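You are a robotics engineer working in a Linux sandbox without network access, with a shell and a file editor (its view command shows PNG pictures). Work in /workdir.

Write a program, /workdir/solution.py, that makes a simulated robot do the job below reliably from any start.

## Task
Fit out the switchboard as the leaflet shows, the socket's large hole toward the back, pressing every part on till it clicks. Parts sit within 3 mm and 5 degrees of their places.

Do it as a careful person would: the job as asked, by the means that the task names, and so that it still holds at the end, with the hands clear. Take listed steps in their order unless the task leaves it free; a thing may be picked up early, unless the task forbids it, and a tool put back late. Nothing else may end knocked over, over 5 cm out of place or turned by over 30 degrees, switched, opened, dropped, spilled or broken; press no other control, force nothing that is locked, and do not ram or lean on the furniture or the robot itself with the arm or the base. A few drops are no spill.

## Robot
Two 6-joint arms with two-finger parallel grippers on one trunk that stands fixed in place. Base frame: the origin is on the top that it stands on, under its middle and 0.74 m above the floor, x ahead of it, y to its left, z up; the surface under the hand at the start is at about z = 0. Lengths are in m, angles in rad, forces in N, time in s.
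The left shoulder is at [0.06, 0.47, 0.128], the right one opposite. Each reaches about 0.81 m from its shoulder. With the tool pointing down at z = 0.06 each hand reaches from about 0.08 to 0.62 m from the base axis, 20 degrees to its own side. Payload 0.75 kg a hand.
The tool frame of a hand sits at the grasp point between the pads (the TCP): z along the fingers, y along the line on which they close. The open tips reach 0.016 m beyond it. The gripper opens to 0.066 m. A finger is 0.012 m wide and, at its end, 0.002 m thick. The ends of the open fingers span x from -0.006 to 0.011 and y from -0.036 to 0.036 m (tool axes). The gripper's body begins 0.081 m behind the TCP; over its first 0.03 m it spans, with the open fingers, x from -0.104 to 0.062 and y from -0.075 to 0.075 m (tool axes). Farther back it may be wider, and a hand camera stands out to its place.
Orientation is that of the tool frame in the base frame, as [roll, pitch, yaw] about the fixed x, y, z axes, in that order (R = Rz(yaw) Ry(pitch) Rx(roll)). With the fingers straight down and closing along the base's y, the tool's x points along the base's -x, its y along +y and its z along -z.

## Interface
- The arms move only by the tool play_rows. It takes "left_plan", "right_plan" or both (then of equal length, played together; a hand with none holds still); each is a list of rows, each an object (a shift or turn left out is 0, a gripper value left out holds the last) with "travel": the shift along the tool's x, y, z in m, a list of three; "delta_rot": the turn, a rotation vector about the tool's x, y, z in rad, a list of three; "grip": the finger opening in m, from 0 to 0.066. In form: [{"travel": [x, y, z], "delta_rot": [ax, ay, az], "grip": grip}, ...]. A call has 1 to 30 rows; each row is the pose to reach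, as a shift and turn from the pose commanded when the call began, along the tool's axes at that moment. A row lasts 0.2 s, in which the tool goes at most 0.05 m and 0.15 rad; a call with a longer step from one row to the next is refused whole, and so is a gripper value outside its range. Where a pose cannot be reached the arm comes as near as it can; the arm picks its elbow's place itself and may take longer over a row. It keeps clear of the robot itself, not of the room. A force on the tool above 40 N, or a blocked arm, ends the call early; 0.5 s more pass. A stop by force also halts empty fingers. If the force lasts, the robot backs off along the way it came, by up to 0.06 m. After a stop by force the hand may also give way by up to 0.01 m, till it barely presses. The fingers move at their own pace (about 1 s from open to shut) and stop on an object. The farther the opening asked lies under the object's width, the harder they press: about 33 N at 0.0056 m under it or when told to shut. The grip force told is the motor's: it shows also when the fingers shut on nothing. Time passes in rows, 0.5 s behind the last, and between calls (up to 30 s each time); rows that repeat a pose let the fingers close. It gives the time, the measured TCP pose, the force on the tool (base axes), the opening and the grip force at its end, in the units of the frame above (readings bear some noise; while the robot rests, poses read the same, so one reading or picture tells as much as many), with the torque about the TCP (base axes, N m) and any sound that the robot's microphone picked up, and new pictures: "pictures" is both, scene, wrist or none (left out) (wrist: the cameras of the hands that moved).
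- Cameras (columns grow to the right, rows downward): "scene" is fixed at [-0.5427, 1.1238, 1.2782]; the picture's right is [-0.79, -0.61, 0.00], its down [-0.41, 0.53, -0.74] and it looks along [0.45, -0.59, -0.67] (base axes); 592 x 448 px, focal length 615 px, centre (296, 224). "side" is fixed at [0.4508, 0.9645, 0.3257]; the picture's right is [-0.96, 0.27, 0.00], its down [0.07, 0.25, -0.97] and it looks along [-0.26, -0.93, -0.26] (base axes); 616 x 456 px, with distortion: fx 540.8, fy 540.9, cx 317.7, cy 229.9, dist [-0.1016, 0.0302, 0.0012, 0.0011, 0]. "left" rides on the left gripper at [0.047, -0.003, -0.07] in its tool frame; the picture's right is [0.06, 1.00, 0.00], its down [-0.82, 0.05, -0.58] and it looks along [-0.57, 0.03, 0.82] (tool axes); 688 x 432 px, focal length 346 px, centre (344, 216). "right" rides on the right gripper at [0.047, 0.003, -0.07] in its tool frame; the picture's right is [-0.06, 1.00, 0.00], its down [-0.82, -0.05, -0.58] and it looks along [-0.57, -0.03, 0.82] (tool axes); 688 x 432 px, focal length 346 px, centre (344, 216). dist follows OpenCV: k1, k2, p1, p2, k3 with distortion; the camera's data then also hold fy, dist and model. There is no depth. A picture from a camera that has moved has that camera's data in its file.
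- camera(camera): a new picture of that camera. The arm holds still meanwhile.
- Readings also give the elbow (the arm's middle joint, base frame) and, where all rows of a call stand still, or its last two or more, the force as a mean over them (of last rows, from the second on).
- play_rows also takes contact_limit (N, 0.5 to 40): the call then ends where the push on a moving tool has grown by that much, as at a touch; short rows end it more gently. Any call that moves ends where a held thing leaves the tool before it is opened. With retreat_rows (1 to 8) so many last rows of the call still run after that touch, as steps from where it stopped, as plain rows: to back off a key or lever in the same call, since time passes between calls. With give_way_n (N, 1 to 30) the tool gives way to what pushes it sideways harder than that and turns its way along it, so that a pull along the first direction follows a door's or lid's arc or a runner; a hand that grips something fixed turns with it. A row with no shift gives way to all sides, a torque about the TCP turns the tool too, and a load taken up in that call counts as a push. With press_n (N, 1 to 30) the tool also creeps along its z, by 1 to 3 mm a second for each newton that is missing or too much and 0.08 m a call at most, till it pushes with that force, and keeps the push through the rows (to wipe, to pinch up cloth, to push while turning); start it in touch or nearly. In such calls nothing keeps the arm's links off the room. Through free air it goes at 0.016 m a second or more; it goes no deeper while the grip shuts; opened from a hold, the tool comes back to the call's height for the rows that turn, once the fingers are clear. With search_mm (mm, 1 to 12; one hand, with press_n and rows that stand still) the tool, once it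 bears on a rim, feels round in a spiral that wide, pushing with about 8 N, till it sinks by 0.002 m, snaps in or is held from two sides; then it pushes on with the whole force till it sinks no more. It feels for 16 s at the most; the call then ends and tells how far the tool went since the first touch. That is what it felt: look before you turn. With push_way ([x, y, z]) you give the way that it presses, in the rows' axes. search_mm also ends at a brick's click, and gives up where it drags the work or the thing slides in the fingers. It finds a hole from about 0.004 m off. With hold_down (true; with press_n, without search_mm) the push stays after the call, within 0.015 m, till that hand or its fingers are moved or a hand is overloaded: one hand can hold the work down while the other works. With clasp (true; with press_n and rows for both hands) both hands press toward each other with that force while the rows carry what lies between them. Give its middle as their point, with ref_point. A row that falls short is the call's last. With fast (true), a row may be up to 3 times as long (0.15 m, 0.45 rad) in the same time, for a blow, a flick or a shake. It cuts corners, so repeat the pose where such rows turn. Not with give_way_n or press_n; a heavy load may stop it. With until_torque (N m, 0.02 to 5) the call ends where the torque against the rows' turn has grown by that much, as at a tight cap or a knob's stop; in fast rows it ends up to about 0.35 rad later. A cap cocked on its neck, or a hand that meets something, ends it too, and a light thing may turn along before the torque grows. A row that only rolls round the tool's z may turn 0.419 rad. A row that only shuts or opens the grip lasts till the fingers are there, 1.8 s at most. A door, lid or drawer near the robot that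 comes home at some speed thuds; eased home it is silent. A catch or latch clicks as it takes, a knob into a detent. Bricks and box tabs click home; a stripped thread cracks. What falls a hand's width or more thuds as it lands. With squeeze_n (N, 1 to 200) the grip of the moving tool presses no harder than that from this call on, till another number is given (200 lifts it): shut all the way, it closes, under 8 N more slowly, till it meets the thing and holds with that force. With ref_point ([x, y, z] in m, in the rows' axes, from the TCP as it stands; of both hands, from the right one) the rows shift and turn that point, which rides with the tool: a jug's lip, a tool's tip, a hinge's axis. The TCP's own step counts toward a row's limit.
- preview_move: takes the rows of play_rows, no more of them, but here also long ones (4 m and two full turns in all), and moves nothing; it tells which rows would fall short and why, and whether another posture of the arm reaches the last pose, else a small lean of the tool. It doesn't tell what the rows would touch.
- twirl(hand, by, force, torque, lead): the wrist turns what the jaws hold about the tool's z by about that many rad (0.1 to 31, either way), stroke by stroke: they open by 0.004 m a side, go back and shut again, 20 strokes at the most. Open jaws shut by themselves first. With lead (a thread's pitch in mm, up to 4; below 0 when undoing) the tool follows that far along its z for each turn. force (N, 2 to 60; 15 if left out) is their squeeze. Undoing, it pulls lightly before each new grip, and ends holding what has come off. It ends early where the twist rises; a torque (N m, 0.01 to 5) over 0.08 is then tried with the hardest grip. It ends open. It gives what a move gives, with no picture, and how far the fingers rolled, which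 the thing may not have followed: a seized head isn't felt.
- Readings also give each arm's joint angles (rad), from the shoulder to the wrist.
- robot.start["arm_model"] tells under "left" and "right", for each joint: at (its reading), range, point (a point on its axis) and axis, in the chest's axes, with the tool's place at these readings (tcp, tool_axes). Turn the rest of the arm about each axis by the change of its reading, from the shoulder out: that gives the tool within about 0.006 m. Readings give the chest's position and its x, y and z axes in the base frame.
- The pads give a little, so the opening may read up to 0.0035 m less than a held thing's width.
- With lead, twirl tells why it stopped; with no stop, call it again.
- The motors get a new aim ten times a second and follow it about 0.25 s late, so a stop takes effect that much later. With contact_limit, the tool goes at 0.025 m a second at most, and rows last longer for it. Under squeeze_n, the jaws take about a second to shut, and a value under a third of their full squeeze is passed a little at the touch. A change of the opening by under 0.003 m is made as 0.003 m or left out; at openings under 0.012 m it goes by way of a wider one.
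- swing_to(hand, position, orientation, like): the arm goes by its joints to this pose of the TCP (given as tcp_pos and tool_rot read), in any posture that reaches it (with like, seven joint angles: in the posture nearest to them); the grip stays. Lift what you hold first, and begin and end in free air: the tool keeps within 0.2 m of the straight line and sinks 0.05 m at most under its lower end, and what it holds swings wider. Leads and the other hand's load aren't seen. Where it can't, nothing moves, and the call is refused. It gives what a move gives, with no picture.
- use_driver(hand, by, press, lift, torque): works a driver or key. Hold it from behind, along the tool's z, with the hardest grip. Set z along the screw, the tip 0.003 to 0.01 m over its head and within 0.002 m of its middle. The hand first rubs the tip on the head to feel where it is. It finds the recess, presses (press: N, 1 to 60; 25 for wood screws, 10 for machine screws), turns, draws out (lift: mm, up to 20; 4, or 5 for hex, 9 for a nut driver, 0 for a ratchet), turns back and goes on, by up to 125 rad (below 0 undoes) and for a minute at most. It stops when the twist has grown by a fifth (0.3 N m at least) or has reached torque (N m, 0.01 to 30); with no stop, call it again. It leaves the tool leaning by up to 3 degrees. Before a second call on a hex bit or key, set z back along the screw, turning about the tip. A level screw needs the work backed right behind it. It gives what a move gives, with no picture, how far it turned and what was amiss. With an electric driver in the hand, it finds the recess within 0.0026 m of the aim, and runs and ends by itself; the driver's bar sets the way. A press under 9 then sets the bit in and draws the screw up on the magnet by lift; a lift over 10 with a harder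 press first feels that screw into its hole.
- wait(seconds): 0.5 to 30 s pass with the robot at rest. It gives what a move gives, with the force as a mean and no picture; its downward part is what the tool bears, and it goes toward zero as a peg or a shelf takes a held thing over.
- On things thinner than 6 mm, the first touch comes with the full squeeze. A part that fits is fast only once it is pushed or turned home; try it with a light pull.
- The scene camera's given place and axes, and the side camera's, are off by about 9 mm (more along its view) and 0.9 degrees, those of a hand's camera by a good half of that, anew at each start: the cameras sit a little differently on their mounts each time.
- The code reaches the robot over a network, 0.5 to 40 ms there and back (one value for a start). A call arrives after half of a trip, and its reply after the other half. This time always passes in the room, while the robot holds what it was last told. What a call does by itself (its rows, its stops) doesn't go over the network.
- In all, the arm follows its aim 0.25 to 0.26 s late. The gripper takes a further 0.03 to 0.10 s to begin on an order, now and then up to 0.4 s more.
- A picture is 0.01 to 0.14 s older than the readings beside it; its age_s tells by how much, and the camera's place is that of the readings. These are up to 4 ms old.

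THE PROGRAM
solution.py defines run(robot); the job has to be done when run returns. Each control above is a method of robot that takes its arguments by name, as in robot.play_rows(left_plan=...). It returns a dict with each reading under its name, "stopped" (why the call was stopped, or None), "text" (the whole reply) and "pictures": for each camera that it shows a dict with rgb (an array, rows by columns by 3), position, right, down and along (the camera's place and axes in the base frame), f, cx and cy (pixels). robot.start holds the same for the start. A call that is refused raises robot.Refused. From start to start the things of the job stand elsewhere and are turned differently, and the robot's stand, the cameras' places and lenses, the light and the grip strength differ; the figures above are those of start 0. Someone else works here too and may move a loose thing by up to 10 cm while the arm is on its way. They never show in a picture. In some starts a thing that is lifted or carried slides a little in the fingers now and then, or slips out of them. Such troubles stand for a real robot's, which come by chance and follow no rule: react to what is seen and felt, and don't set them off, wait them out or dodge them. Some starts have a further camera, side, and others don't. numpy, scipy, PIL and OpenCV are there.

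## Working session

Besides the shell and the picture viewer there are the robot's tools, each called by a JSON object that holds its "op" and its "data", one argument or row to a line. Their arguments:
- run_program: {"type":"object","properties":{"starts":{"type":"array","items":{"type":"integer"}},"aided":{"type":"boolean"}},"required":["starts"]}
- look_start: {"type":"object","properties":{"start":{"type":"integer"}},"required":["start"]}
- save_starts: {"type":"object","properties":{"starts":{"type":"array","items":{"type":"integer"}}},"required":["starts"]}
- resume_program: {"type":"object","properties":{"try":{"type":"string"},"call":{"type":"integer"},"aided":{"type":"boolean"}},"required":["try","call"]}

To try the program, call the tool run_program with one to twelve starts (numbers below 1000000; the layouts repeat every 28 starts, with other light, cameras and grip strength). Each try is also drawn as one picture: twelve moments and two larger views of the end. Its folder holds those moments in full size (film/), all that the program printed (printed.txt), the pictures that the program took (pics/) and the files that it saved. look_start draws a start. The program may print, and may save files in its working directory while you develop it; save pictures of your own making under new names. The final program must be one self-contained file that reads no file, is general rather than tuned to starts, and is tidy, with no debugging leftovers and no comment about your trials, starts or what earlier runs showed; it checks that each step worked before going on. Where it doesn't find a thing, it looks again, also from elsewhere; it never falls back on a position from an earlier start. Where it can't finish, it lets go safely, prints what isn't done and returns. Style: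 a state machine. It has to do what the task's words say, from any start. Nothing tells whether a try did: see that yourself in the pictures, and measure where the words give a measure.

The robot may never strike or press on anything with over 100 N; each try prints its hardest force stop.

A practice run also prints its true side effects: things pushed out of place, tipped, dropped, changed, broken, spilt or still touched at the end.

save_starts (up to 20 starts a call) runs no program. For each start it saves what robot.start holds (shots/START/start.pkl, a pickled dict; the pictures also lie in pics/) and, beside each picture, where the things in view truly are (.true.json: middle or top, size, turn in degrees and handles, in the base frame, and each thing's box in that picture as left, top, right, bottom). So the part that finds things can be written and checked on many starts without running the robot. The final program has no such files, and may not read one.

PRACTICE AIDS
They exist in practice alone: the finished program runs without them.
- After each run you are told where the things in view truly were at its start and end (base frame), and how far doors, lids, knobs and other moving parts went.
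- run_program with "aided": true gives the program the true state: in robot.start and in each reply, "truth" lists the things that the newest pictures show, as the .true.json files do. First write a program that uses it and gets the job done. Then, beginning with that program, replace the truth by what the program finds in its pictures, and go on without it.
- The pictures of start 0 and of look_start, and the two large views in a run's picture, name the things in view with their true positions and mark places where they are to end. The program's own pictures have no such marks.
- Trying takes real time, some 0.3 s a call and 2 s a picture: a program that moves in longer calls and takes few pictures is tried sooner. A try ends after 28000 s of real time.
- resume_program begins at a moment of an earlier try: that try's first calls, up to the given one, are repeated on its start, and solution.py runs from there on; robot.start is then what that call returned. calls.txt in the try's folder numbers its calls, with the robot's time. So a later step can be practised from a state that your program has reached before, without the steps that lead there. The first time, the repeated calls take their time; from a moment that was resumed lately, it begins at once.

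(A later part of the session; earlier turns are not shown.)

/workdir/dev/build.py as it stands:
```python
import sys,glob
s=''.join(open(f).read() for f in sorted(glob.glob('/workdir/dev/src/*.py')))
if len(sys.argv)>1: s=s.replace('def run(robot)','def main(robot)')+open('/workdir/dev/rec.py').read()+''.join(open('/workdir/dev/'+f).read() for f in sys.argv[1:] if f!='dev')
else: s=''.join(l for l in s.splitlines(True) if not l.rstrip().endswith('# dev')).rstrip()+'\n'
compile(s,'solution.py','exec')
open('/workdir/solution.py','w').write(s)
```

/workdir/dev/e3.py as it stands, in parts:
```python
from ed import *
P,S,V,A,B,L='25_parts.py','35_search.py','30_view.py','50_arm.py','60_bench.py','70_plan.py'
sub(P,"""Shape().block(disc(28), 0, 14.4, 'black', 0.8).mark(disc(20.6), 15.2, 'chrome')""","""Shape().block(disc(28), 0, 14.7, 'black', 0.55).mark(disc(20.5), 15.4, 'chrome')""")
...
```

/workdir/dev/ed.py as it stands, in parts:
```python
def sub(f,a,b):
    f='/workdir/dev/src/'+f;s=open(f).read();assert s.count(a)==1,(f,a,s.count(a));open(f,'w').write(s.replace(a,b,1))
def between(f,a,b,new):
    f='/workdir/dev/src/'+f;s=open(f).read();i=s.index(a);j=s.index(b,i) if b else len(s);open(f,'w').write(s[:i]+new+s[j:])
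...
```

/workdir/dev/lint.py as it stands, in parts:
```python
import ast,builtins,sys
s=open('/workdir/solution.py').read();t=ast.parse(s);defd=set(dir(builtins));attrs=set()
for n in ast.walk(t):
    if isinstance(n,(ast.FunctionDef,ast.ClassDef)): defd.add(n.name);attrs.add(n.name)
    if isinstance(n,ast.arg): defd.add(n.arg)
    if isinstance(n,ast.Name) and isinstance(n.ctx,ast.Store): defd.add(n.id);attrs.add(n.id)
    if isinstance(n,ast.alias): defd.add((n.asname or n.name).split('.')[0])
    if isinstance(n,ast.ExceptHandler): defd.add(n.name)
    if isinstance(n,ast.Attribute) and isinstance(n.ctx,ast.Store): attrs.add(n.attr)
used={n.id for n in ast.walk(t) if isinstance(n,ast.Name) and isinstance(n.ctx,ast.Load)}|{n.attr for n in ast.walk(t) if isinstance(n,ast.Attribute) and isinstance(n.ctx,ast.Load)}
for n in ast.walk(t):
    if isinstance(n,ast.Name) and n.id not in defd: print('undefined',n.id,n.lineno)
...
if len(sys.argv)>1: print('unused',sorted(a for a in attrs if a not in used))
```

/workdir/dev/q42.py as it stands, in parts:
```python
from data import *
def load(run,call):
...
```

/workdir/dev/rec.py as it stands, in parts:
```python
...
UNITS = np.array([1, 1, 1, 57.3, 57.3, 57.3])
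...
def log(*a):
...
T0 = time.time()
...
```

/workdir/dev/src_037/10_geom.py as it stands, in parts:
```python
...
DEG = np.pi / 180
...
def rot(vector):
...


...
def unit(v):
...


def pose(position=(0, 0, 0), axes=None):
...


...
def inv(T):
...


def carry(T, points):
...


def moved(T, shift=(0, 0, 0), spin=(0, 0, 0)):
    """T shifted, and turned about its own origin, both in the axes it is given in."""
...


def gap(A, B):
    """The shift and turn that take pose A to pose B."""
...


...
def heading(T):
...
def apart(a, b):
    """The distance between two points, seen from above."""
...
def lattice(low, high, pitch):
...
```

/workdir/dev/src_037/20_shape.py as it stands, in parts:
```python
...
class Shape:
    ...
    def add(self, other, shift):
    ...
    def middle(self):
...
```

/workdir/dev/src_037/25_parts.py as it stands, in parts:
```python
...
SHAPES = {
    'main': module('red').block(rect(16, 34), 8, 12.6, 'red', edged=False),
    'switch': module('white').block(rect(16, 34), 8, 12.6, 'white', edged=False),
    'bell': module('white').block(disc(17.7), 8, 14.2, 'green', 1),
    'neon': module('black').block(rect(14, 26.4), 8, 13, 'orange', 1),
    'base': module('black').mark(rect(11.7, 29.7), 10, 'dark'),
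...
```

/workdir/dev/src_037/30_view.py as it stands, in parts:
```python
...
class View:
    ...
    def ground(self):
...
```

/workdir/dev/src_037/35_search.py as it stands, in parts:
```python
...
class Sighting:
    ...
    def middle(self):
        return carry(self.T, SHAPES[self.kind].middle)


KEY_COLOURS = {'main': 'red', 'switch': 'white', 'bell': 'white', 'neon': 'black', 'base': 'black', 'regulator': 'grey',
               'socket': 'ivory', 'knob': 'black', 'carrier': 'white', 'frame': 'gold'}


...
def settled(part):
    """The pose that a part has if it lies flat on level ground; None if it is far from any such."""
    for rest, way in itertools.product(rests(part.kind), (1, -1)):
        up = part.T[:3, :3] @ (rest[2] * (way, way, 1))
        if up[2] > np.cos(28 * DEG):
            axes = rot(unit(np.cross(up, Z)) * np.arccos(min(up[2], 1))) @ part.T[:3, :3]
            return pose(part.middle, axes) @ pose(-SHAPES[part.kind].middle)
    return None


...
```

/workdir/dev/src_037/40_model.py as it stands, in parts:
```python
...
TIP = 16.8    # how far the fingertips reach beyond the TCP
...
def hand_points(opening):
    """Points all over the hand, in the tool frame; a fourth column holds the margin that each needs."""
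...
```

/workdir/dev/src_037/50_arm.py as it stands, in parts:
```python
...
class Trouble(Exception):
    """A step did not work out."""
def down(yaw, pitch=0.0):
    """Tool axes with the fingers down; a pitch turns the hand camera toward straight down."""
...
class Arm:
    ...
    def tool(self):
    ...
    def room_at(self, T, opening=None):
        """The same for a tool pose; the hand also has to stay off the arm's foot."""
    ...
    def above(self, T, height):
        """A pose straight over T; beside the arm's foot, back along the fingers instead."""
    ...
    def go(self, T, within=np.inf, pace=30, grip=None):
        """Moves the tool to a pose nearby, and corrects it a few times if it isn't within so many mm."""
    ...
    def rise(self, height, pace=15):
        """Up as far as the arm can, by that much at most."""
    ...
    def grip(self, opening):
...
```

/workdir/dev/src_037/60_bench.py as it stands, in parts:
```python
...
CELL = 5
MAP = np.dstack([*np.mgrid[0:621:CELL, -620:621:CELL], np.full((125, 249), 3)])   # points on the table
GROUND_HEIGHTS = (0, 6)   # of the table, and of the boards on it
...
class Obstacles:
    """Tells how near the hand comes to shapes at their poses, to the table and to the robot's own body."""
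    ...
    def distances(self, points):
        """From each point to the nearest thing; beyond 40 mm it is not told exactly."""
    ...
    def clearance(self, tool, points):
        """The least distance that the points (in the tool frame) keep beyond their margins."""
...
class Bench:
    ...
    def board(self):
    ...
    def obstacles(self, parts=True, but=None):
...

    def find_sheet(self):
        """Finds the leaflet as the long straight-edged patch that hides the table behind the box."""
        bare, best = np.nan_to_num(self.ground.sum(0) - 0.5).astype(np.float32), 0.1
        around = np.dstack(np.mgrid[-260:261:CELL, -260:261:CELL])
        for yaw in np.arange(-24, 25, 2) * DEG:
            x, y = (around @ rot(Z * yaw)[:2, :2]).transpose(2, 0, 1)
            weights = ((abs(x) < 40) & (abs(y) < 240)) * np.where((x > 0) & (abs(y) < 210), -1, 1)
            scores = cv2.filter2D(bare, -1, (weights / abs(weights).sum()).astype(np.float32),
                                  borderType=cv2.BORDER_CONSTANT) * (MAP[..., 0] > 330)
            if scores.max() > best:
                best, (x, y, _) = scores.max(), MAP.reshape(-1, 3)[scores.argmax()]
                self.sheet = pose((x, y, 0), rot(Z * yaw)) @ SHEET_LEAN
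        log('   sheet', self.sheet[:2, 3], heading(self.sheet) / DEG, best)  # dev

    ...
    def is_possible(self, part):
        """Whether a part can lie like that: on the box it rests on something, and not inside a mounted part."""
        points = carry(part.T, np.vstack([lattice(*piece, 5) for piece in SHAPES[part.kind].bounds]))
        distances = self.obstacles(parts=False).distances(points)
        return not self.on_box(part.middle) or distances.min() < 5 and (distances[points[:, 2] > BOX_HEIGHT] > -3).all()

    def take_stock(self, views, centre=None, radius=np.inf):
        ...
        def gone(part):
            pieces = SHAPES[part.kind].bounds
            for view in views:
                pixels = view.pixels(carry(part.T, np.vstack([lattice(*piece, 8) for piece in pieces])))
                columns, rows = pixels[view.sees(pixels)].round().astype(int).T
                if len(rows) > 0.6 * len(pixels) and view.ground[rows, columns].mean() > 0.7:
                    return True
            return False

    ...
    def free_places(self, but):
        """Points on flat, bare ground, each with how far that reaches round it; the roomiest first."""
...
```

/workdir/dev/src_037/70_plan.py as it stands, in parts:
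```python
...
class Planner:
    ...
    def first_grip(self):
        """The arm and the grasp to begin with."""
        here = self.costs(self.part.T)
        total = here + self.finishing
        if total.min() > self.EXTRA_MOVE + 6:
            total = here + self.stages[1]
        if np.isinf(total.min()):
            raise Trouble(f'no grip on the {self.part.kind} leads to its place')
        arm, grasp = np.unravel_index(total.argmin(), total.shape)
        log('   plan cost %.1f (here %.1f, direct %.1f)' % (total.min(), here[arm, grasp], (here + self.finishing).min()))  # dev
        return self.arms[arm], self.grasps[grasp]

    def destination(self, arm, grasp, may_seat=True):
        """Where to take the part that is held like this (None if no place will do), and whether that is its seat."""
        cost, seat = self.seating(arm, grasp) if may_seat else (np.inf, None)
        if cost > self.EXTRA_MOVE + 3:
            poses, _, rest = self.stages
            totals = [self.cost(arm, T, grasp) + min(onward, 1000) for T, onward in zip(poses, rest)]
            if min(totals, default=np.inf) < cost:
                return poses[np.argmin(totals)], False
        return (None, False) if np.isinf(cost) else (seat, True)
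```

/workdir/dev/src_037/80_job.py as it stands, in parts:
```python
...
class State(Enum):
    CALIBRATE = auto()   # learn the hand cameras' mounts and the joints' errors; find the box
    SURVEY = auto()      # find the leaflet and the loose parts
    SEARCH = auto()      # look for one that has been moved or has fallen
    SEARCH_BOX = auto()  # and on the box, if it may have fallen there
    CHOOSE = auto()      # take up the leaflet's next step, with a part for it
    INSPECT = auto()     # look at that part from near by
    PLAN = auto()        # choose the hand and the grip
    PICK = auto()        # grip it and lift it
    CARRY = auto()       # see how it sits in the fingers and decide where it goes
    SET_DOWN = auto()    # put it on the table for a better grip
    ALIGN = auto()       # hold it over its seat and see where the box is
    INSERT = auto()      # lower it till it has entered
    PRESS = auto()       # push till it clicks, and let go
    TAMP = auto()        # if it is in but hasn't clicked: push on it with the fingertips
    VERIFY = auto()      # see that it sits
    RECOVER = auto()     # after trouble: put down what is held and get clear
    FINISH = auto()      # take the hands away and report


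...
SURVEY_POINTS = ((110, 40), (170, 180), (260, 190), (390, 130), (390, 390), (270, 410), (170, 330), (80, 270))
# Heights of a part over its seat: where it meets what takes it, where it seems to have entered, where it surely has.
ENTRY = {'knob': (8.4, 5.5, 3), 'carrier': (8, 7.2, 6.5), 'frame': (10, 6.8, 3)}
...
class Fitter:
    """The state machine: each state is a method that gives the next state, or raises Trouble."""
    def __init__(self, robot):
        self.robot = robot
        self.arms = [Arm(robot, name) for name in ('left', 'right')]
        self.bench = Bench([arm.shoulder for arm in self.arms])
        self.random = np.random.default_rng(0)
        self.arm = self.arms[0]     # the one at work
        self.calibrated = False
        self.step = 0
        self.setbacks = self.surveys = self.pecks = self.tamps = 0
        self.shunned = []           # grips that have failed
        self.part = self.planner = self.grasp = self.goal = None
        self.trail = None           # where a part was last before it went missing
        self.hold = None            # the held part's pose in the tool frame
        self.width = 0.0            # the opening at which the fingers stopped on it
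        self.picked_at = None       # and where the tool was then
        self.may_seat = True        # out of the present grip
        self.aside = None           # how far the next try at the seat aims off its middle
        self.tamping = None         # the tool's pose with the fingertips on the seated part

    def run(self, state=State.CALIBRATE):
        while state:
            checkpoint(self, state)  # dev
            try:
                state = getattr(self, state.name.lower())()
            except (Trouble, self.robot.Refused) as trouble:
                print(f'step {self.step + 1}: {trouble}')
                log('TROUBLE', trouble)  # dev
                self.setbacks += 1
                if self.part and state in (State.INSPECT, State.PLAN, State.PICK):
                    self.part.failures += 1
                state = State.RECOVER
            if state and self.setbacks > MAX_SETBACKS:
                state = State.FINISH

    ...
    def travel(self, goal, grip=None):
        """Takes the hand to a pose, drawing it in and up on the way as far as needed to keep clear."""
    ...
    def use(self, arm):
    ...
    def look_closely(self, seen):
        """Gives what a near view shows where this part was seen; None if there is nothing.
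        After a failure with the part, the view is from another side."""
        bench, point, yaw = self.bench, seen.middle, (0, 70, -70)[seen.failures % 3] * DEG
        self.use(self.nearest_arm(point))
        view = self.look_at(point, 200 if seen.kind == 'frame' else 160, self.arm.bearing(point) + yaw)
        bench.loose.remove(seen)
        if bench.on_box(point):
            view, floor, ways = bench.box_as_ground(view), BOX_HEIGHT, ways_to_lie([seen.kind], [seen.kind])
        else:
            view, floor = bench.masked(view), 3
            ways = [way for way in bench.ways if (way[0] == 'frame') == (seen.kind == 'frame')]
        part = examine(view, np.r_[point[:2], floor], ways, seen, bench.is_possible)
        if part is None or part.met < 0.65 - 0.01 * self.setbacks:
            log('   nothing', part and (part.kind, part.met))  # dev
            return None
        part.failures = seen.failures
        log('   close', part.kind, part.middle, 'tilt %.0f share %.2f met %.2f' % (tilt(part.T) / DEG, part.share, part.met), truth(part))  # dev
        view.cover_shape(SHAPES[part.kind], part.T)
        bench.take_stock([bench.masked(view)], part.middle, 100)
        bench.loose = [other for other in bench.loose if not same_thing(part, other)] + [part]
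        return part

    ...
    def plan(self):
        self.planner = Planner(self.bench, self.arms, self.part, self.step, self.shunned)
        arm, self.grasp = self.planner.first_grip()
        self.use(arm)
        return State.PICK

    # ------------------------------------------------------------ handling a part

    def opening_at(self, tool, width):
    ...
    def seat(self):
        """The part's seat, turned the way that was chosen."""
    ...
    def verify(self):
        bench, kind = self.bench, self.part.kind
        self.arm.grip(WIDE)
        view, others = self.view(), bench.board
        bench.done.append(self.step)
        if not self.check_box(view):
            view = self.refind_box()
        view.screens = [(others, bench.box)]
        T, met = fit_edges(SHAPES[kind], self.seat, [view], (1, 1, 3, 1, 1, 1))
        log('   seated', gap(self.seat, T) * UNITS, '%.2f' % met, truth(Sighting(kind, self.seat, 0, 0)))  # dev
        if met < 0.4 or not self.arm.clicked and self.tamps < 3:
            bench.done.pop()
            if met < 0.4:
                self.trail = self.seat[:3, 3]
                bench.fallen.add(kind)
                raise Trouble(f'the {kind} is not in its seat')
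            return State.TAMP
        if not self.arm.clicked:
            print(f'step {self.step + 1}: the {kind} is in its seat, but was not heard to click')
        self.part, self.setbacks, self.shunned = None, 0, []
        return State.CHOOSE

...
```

```bash
cd /workdir/dev; cat > e1.py <<'EOF'
from ed import *
sub('35_search.py','''        return carry(self.T, SHAPES[self.kind].middle)

''','''        return carry(self.T, SHAPES[self.kind].middle)

    def points(self, pitch):
        return carry(self.T, np.vstack([lattice(*piece, pitch) for piece in SHAPES[self.kind].bounds]))

''')
B='60_bench.py'
sub(B,'''        points = carry(part.T, np.vstack([lattice(*piece, 5) for piece in SHAPES[part.kind].bounds]))
''','''        points = part.points(5)
''')
sub(B,'''            pieces = SHAPES[part.kind].bounds
            for view in views:
                pixels = view.pixels(carry(part.T, np.vstack([lattice(*piece, 8) for piece in pieces])))
''','''            for view in views:
                pixels = view.pixels(part.points(8))
''')
sub(B,'''    def find_sheet(self):''','''    def over_ground(self, points):
        """How high each point is over the table or a board."""
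        blue = ndimage.map_coordinates(np.nan_to_num(self.ground[1]), (points - MAP[0, 0]).T[:2] / CELL, order=0)
        return points[:, 2] - np.take(GROUND_HEIGHTS, blue > 0.5)

    def find_sheet(self):''')
P='70_plan.py'
sub(P,'''        """The arm and the grasp to begin with."""''','''        """The arm and the grasp to begin with; None if no grip leads to the seat."""''')
sub(P,'''            raise Trouble(f'no grip on the {self.part.kind} leads to its place')
''','''            return None
''')
sub(P,'''        return (None, False) if np.isinf(cost) else (seat, True)
''','''        return (None, False) if np.isinf(cost) else (seat, True)

    def shifts(self):
        """Ways to shove the part, first those that leave it on the freest ground without running into anything."""
        body, places = self.part.points(8), self.bench.free_places(self.part)

        def cost(shift):
            clear = [self.obstacles.distances(body + shift * share).min() for share in np.linspace(0, 1, 9)]
            squeezed, stubbed = max(min(clear[0], 0) - min(clear), 0), self.bench.over_ground(body + shift).min() < -3
            nearest = min((apart(self.part.middle + shift, place) for place, _ in places), default=0)
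            return 10 * squeezed + 25 * stubbed - min(clear[-1], 30) + 0.15 * nearest + 0.1 * np.linalg.norm(shift)

        ways = itertools.product(np.arange(0, 360, 15) * DEG, (50, 80, 110))
        return sorted((rot(Z * bearing) @ X * length for bearing, length in ways), key=cost)

    def stroke(self, random):
        """A shove with shut fingers: the arm, and the tool's poses where it begins and ends."""
        fingers, itself = hand_points(1), Obstacles([(SHAPES[self.part.kind], self.part.T)], [])
        for shift in self.shifts()[:16]:
            way, found = unit(shift), []
            for touch, arm in itertools.product(random.choice(self.part.points(6), 200), self.arms):
                tips = np.linspace(touch - way * 12, touch + shift, 6) - Z * 3
                axes = rot(random.normal(size=3) * (0.25, 0.25, 0)) @ down(random.uniform(-np.pi, np.pi))
                sweep = [pose(tip, axes) @ pose(-Z * TIP) for tip in tips]
                descent = [arm.above(sweep[0], height) for height in (0, 15, 45)]
                if (self.bench.over_ground(tips).min() > 2.5 and all(itself.clearance(T, fingers) > 1 for T in descent)
                        and all(arm.room_at(T, 1) > 0.03 and self.obstacles.clearance(T, fingers) > 1
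                                for T in descent + sweep)):
                    lever = abs(np.cross(touch - self.part.middle, way)[2])
                    found.append((lever + 10 * (1 + axes[2, 2]), arm, sweep[0], sweep[-1]))
            log('   shift', shift, len(found), found and min(f[0] for f in found))  # dev
            if found:
                return min(found, key=lambda stroke: stroke[0])[1:]
        raise Trouble(f'the fingers cannot get at the {self.part.kind}')
''')
sub(J,'''    PICK = auto()        # grip it and lift it
''','''    SHOVE = auto()       # if no grip reaches it: push it to freer ground
    PICK = auto()        # grip it and lift it
''')
sub(J,'''        arm, self.grasp = self.planner.first_grip()
        self.use(arm)
        return State.PICK

    # ------------------------------------------------------------ handling a part
''','''        grip = self.planner.first_grip()
        if grip is None and not self.part.failures:
            raise Trouble(f'no grip on the {self.part.kind} leads to its place')
        if grip is None:
            return State.SHOVE
        arm, self.grasp = grip
        self.use(arm)
        return State.PICK

    # ------------------------------------------------------------ handling a part

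    def shove(self):
        arm, first, last = self.planner.stroke(self.random)
        self.use(arm)
        arm.grip(0)
        self.travel(arm.above(first, 45))
        self.setbacks += 2
        self.trail = self.part.middle + gap(first, last)[:3] / 2
        self.bench.fallen.add(self.part.kind)
        arm.go(arm.above(first, 15), within=2.5, pace=8)
        arm.go(first, pace=5)
        self.bench.loose.remove(self.part)
        log('   shove from', arm.tool[:3, 3], gap(first, arm.tool) * UNITS, 'by', gap(first, last)[:3], arm.force)  # dev
        for share in np.linspace(0.25, 1, 4):
            arm.go(moved(first, gap(first, last)[:3] * share), pace=6)
            log('   shove', gap(first, arm.tool) * UNITS, arm.force)  # dev
        arm.rise(60, pace=8)
        return State.SEARCH
''')
sub(J,'''                if self.part and state in (State.INSPECT, State.PLAN, State.PICK):
                    self.part.failures += 1
''','''                if self.part and state in (State.INSPECT, State.PLAN, State.SHOVE, State.PICK):
                    self.part.failures += 1
                    self.side = (self.side + 1) % len(SIDES)
''')
sub(J,'''        bench, point, yaw = self.bench, seen.middle, (0, 70, -70)[seen.failures % 3] * DEG
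''','''        bench, point, yaw = self.bench, seen.middle, SIDES[self.side] * DEG
''')
sub(J,'''        After a failure with the part, the view is from another side."""''','''        After a failure, the view is from another side."""''')
sub(J,'''        self.setbacks = self.surveys = self.pecks = self.tamps = 0
''','''        self.setbacks = self.surveys = self.side = self.pecks = self.tamps = 0
''')
sub(J,'''        self.part, self.setbacks, self.shunned = None, 0, []
''','''        self.part, self.setbacks, self.side, self.shunned = None, 0, 0, []
''')
sub(J,'''# Heights of a part over its seat''','''SIDES = (0, 70, -70)   # the yaws in degrees from which a part is looked at, one after the other
# Heights of a part over its seat''')
EOF
python3 e1.py; sed -i 's/vars(f).update(d\[.f.\]); f.arms = \[\]/f.side = 0; vars(f).update(d["f"]); f.arms = []/' rec.py; grep -n "f.side" rec.py | cut -c1-80
cat > q70.py <<'EOF'
from q42 import *
import time
f=load(sys.argv[1],int(sys.argv[2]));P=f.planner
for seed in range(3):
    t=time.time();arm,a,b=P.stroke(np.random.default_rng(seed));print(arm.name,(a@pose(Z*TIP))[:3,3].round(),gap(a,b)[:3].round(),'lean %.0f'%(np.arccos(-a[2,2])/DEG),'%.1fs'%(time.time()-t))
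print(f.part.middle,[s.round()[:2].tolist() for s in P.shifts()[:8]])
EOF
python3 q70.py 037_start261 762; grep -n "log" lib.py
```

```text
45:    d = pickle.load(open(path, 'rb')); f = Fitter.__new__(Fitter); f.robot = 
right [303. -99.  38.] [ 44. -44.   0.] lean 12 1.0s
right [301. -93.  35.] [ 44. -44.   0.] lean 22 0.8s
right [ 303. -105.   38.] [ 44. -44.   0.] lean 7 0.9s
[334.94 -79.69  21.88] [[35.0, -35.0], [40.0, -69.0], [25.0, -43.0], [28.0, -106.0], [21.0, -77.0], [13.0, -48.0], [43.0, -25.0], [-0.0, -110.0]]
2:def log(*a): pass
```

```bash
cd /workdir/dev; python3 - <<'EOF'
from ed import *
sub('70_plan.py',"found.append((lever + 10 * (1 + axes[2, 2]), arm","found.append((lever + touch[2] + 10 * (1 + axes[2, 2]), arm")
sub('70_plan.py',"random.choice(self.part.points(6), 200)","random.choice(self.part.points(6), 500)")
EOF
python3 q70.py 037_start261 762; echo "RESUME='/workdir/runs/037_start261/states/762_PLAN.pkl'" > r.py; python3 build.py r.py
```

```text
right [300. -99.  35.] [ 44. -44.   0.] lean 14 1.3s
right [ 304. -105.   31.] [ 44. -44.   0.] lean 28 1.0s
right [304. -93.  39.] [ 44. -44.   0.] lean 23 1.2s
[334.94 -79.69  21.88] [[35.0, -35.0], [40.0, -69.0], [25.0, -43.0], [28.0, -106.0], [21.0, -77.0], [13.0, -48.0], [43.0, -25.0], [-0.0, -110.0]]
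```

{"op": "resume_program", "data": {
  "try": "037_start261",
  "call": 762,
  "aided": true
}}

```text
start 261: the program ran to its end; ended at 1428 s after 92 calls; force stops 0; side effects: none; picture: runs/038_start261/film.png
truly, at the start (base frame, m): switchboard box middle [0.245, -0.001, 0.019], turned -91.0 degrees; red main switch middle [0.21, 0.323, 0.02], turned -91.0 degrees; black fuse base middle [0.201, -0.247, 0.019], turned -91.0 degrees; orange neon indicator middle [0.208, 0.195, 0.02], turned -91.0 degrees; white switch module middle [0.203, -0.145, 0.02], turned -91.0 degrees; grey fan regulator middle [0.152, -0.313, 0.021], turned 174.0 degrees; three pin socket module middle [0.209, 0.259, 0.019], turned -91.0 degrees; white switch module middle [0.211, 0.375, 0.02], turned -91.0 degrees; white switch module middle [0.302, 0.146, 0.02], turned -91.0 degrees; white switch module middle [0.345, -0.158, 0.015], turned 24.0 degrees; green bell push middle [0.202, -0.196, 0.021], turned -91.0 degrees; china fuse carrier middle [0.207, 0.145, 0.017], turned -91.0 degrees; black regulator knob middle [0.156, -0.382, 0.011], turned 1.0 degrees; gold cover frame middle [0.337, 0.395, 0.009], turned -158.0 degrees; gold cover frame middle [0.327, -0.361, 0.011], turned -139.0 degrees; switchboard leaflet middle [0.522, 0.088, 0.133], turned -87.0 degrees
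truly, at the end (base frame, m): switchboard box middle [0.245, -0.001, 0.019], turned -91.0 degrees; red main switch middle [0.284, 0.054, 0.037], turned -91.0 degrees; black fuse base middle [0.284, 0.032, 0.036], turned -91.0 degrees; orange neon indicator middle [0.283, 0.009, 0.037], turned -91.0 degrees; white switch module middle [0.207, -0.034, 0.038], turned -91.0 degrees; grey fan regulator middle [0.282, -0.047, 0.041], turned 89.0 degrees; three pin socket module middle [0.208, 0.044, 0.036], turned -91.0 degrees; white switch module middle [0.207, 0.011, 0.037], turned -91.0 degrees; white switch module middle [0.207, -0.012, 0.037], turned -91.0 degrees; white switch module middle [0.283, -0.013, 0.037], turned -91.0 degrees; green bell push middle [0.206, -0.057, 0.038], turned -91.0 degrees; china fuse carrier middle [0.284, 0.032, 0.051], turned -91.0 degrees; black regulator knob middle [0.282, -0.047, 0.056], turned -143.0 degrees; gold cover frame middle [0.283, -0.002, 0.043], turned 89.0 degrees; gold cover frame middle [0.207, -0.001, 0.043], turned -90.0 degrees; left module board middle [0.259, 0.259, 0.003], turned -91.0 degrees
step 14: no grip on the frame leads to its place
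step 14: no grip on the frame leads to its place
the switchboard is fitted out
```

```bash
cd /workdir; head -60 runs/038_start261/notes.txt | cut -c1-200
```

```text
[762] == PLAN 13 frame right t=1239 wall=1164
[762] TROUBLE no grip on the frame leads to its place
[762] == RECOVER 13 frame right t=1239 wall=1165
[764] == CHOOSE 13 frame right t=1244 wall=1168
[764] == INSPECT 13 frame right t=1244 wall=1168
[767]    examine frame t0 64163 0.62; frame t27 163690 0.74; frame t43 320934 0.94;
[767]    close frame [333.9 -79.2  22. ] tilt 43 share 0.36 met 0.94 | true frame [ 4.1 -0.8  1. ] t43 y-94
[767] == PLAN 13 frame right t=0 wall=1171
[767] == SHOVE 13 frame right t=0 wall=1172
[767]    shift [ 40.  -69.3   0. ] 1 90.69371149096173
[773]    shove from [ 298.7 -124.1   56.2] [-0.6 -0.1 -0.6 -0.2 -0.1  0.2] by [ 46.  -79.7   0. ] [-0.1  1.1  3.1]
[774]    shove [ 11.7 -19.9  -0.   -0.1   0.1   0.1] [ 2.9  5.9 -1.7]
[775]    shove [ 23.3 -40.   -0.5   0.1   0.3   0.1] [ 4.1  5.3 -1.8]
[776]    shove [ 34.2 -58.6  -0.5   0.1   0.2  -0.2] [ 4.1  3.8 -1.9]
[777]    shove [ 45.6 -79.3  -0.5   0.2   0.2  -0.1] [ 4.1  5.1 -1. ]
[778] == SEARCH 13 frame right t=1275 wall=1185
[786]    loose frame(338,-85 t6 0.35)
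[786] == CHOOSE 13 frame right t=0 wall=1198
[786] == INSPECT 13 frame right t=0 wall=1198
[789]    examine frame t19 313360 0.90; frame t5 137950 0.59; frame t0 172047 0.66;
[789]    close frame [339.3 -79.7   9.7] tilt 19 share 0.39 met 0.90 | true frame [ 3.7 -1.3  4.3] t20 y-93
[789] == PLAN 13 frame right t=0 wall=1203
[789] TROUBLE no grip on the frame leads to its place
[789] == RECOVER 13 frame right t=0 wall=1204
[791] == CHOOSE 13 frame right t=1311 wall=1206
[791] == INSPECT 13 frame right t=1311 wall=1206
[795]    examine frame t11 139241 0.57; frame t0 162229 0.53; frame t21 458226 0.92; frame t25 195243 0.68;
[795]    close frame [339.7 -81.4  13. ] tilt 21 share 0.46 met 0.92 | true frame [3.3 0.4 1. ] t20 y-93
[795] == PLAN 13 frame right t=0 wall=1211
[795] == SHOVE 13 frame right t=0 wall=1213
[795]    shift [  28.5 -106.3    0. ] 5 22.49660489633619
[801]    shove from [ 348.4 -139.1   25.9] [ 0.3  0.9 -0.9  0.2 -0.  -0.2] by [  31.6 -117.8    0. ] [1.  0.8 3.2]
[802]    shove [  8.2 -29.6  -0.    0.3  -0.3   0.2] [ 5.8  4.2 -1.2]
[803]    shove [ 15.8 -59.5  -0.9  -0.2  -0.2   0.1] [ 5.3  4.  -2. ]
[804]    shove [ 23.  -88.    0.8   0.1  -0.2   0.2] [ 5.2  4.1 -1.4]
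[805]    shove [  30.1 -118.2   -0.2    0.2   -0.1    0.2] [ 5.5  3.3 -1.8]
[806] == SEARCH 13 frame right t=1346 wall=1228
[815]    loose frame(363,-197 t4 0.54)
[815] == CHOOSE 13 frame right t=0 wall=1241
[815] == INSPECT 13 frame right t=0 wall=1241
[818]    examine frame t23 142299 0.74; frame t0 485958 0.90;
[818]    close frame [ 363.6 -195.9    3.7] tilt 0 share 0.48 met 0.90 | true frame [ 3.4 -0.1  1.3] t0 y-92
[818] == PLAN 13 frame right t=0 wall=1245
[818]    plan cost 3.2 (here 1.0, direct 3.2)
[819] == PICK 13 frame right t=1376 wall=1246
[821]    second look [ 0.1  1.7 -0.2  0.1 -0.4 -0. ] 0.82
[824]    at grasp [-0.1  0.1  3.1 -0.1  0.1  0.1] 66.0
[825]    width 56.9 58.0
[826] == CARRY 13 frame right t=1389 wall=1253
[827]    hold [ 0.7 -0.1  0.3  0.2  0.1 -1.1] 0.88 | true frame [ 3.3 -1.   1.3] t0 y-91
[827] == ALIGN 13 frame right t=0 wall=1255
[830]    hold [-0.3 -0.2  0.   0.3  0.1 -1. ] 0.90 | true frame [ 3.8 -2.5  0.8] t0 y-90
[830]    box [-0.6  1.   0.2  0.1  0.1 -0.1] 0.77
[830] == INSERT 13 frame right t=0 wall=1261
[832]    hold [ 0.  -0.1 -0.1  0.2  0.  -1. ] 0.92 | true frame [ 3.1 -2.1  0.9] t0 y-90
[832]    box [-0.   0.3  0.2  0.1  0.2  0. ] 0.69
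[834]    near [-0.5  0.2]
[835]    peck [ 0.6 -0.2] [-0.5 -0.2  4.5] from [-0.  -0.1 12.5  0.  -0.1  0.2] [0.6 1.1 2.9]
[835] == PRESS 13 frame right t=1404 wall=1269
[836]    push 0 [-0.2  0.6  0.6  0.2 -0.1 -0.7] [0.3 0.7 6. ]
```

```bash
cd /workdir/dev; python3 - <<'EOF'
from ed import *
between('70_plan.py','    def shifts(self):',None,'''    def shoves(self):
        """Ways to shove the part, each a shift and the point to push at. Those come first that leave it
        on the freest ground, and that neither spin nor tip it."""
        body, places, shoves = self.part.points(7), self.bench.free_places(self.part), []
        for bearing, length in itertools.product(np.arange(0, 360, 15) * DEG, (50, 80, 110)):
            shift = rot(Z * bearing) @ X * length
            clear = [self.obstacles.distances(body + shift * share).min() for share in np.linspace(0, 1, 9)]
            if min(clear) > min(clear[0], 0) - 2:
                nearest = min((apart(self.part.middle + shift, place) for place, _ in places), default=0)
                stubbed = self.bench.over_ground(body + shift).min() < -3
                cost = 0.15 * nearest + 0.1 * length + 25 * stubbed - min(clear[-1], 30)
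                levers = abs(np.cross(body - self.part.middle, unit(shift))[:, 2]) + body[:, 2] / 2
                shoves += [(cost + lever, shift, point) for lever, point in zip(levers, body)]
        return [shove[1:] for shove in sorted(shoves, key=lambda shove: shove[0])]

    def stroke(self, random):
        """The best shove that shut fingers can give: the arm, and the tool's poses along the stroke."""
        fingers, itself = hand_points(1), Obstacles([(SHAPES[self.part.kind], self.part.T)], [])
        for (shift, point), _, arm in itertools.product(self.shoves()[:4000], range(3), self.arms):
            tips = np.linspace(point - unit(shift) * 12, point + shift, 6) - Z * 3
            axes = rot(random.normal(size=3) * (0.25, 0.25, 0)) @ down(random.uniform(-np.pi, np.pi))
            sweep = [pose(tip, axes) @ pose(-Z * TIP) for tip in tips]
            descent = [arm.above(sweep[0], height) for height in (0, 15, 45)]
            if (all(itself.clearance(T, fingers) > 1 for T in descent) and self.bench.over_ground(tips).min() > 2.5
                    and all(arm.room_at(T, 1) > 0.03 and self.obstacles.clearance(T, fingers) > 1
                            for T in sweep + descent)):
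                return arm, sweep
        raise Trouble(f'the fingers cannot get at the {self.part.kind}')


''')
between(J,'    def shove(self):','    def opening_at','''    def shove(self):
        arm, sweep = self.planner.stroke(self.random)
        self.use(arm)
        arm.grip(0)
        self.travel(arm.above(sweep[0], 45))
        self.setbacks += 2
        self.trail = self.part.middle + gap(sweep[0], sweep[-1])[:3] / 2
        self.bench.loose.remove(self.part)
        self.bench.fallen.add(self.part.kind)
        arm.go(arm.above(sweep[0], 15), within=2.5, pace=8)
        log('   shove', self.part.middle, 'tip', (sweep[0] @ pose(Z * TIP))[:3, 3], 'by', gap(sweep[0], sweep[-1])[:3], 'lean %.0f' % (np.arccos(-sweep[0][2, 2]) / DEG))  # dev
        for tool in sweep:
            arm.go(tool, pace=6)
            log('      ', gap(tool, arm.tool)[:3], arm.force)  # dev
        arm.rise(60, pace=8)
        return State.SEARCH

''')
EOF
cat > q70.py <<'EOF'
from q42 import *
import time
f=load(sys.argv[1],int(sys.argv[2]));P=f.planner
for seed in range(3):
    t=time.time();arm,s=P.stroke(np.random.default_rng(seed));a,b=s[0],s[-1];print(f.part.middle.round(),arm.name,(a@pose(Z*TIP))[:3,3].round(),gap(a,b)[:3].round(),'lean %.0f'%(np.arccos(-a[2,2])/DEG),'%.1fs'%(time.time()-t))
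EOF
python3 q70.py 037_start261 762; python3 q70.py 038_start261 795; ls ../runs/026_start52/states | grep PLAN | sort -n | tail -3;  ls ../runs/026_start54/states | grep PLAN | sort -n| tail -3; ls ../runs/026_start51/states | grep PLAN | sort -n| tail -3
```

```text
[335. -80.  22.] right [ 344. -107.    6.] [ 44. -44.   0.] lean 35 1.4s
[335. -80.  22.] right [ 339. -137.    8.] [  32. -118.    0.] lean 14 1.5s
[335. -80.  22.] right [ 342. -137.   11.] [  32. -118.    0.] lean 18 1.4s
[340. -81.  13.] right [ 348. -138.    4.] [  32. -118.    0.] lean 16 0.7s
[340. -81.  13.] right [ 350. -138.    9.] [  32. -118.    0.] lean 16 0.9s
[340. -81.  13.] right [ 350. -138.    9.] [  32. -118.    0.] lean 2 0.8s
376_PLAN.pkl
410_PLAN.pkl
450_PLAN.pkl
1213_PLAN.pkl
1261_PLAN.pkl
1296_PLAN.pkl
736_PLAN.pkl
741_PLAN.pkl
746_PLAN.pkl
```

```bash
cd /workdir/dev; cat > drop3.py <<'EOF'
# forced drops at awkward places: round the box, at the leaflet's foot
_cp = checkpoint; _dropped = set(); _rng = np.random.default_rng(int(time.time() * 1e3) % 100000 + os.getpid())
STOP_AT = lambda f, s: time.time() - T0 > 5400
def checkpoint(f, state):
    if state is State.ALIGN and f.step not in _dropped and _rng.random() < (0.9 if f.step > 11 else 0.22):
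        _dropped.add(f.step); a = f.arm; b = f.bench; obs = b.obstacles()
        for _ in range(300):
            out = _rng.uniform(0, 30); k = _rng.random()
            if k < 0.5: p = carry(b.level_box, np.array([_rng.uniform(-110, 110), 78 + out, 0]))
            elif k < 0.7: p = carry(b.level_box, np.array([_rng.choice([-1, 1]) * (100 + out), _rng.uniform(-80, 80), 0]))
            elif k < 0.85: p = carry(b.level_box, np.array([_rng.uniform(-110, 110), -78 - out, 0]))
            else: p = carry(b.sheet, np.array([-15 - out, _rng.uniform(-200, 200), 0]))
            T = pose((*p[:2], _rng.uniform(85, 130)), rot(Z * (heading(b.box) + _rng.normal() * 0.5 + _rng.choice([0, np.pi])))) @ inv(f.hold)
            if a.room_at(T) > 0.05 and obs.clearance(T, f.body()) > 8:
                f.travel(T); a.grip(f.width + 4); a.grip(0); log('   FORCED DROP', f.part.kind, a.opening, a.tool[:3, 3]); raise_later.append(1); break
    _cp(f, state)
raise_later = []
_align = Fitter.align
def align(f):
    if raise_later: raise_later.clear(); raise Trouble('dropped')
    return _align(f)
Fitter.align = align
EOF
python3 build.py drop3.py; python3 lint.py
```

```text
(no output)
```

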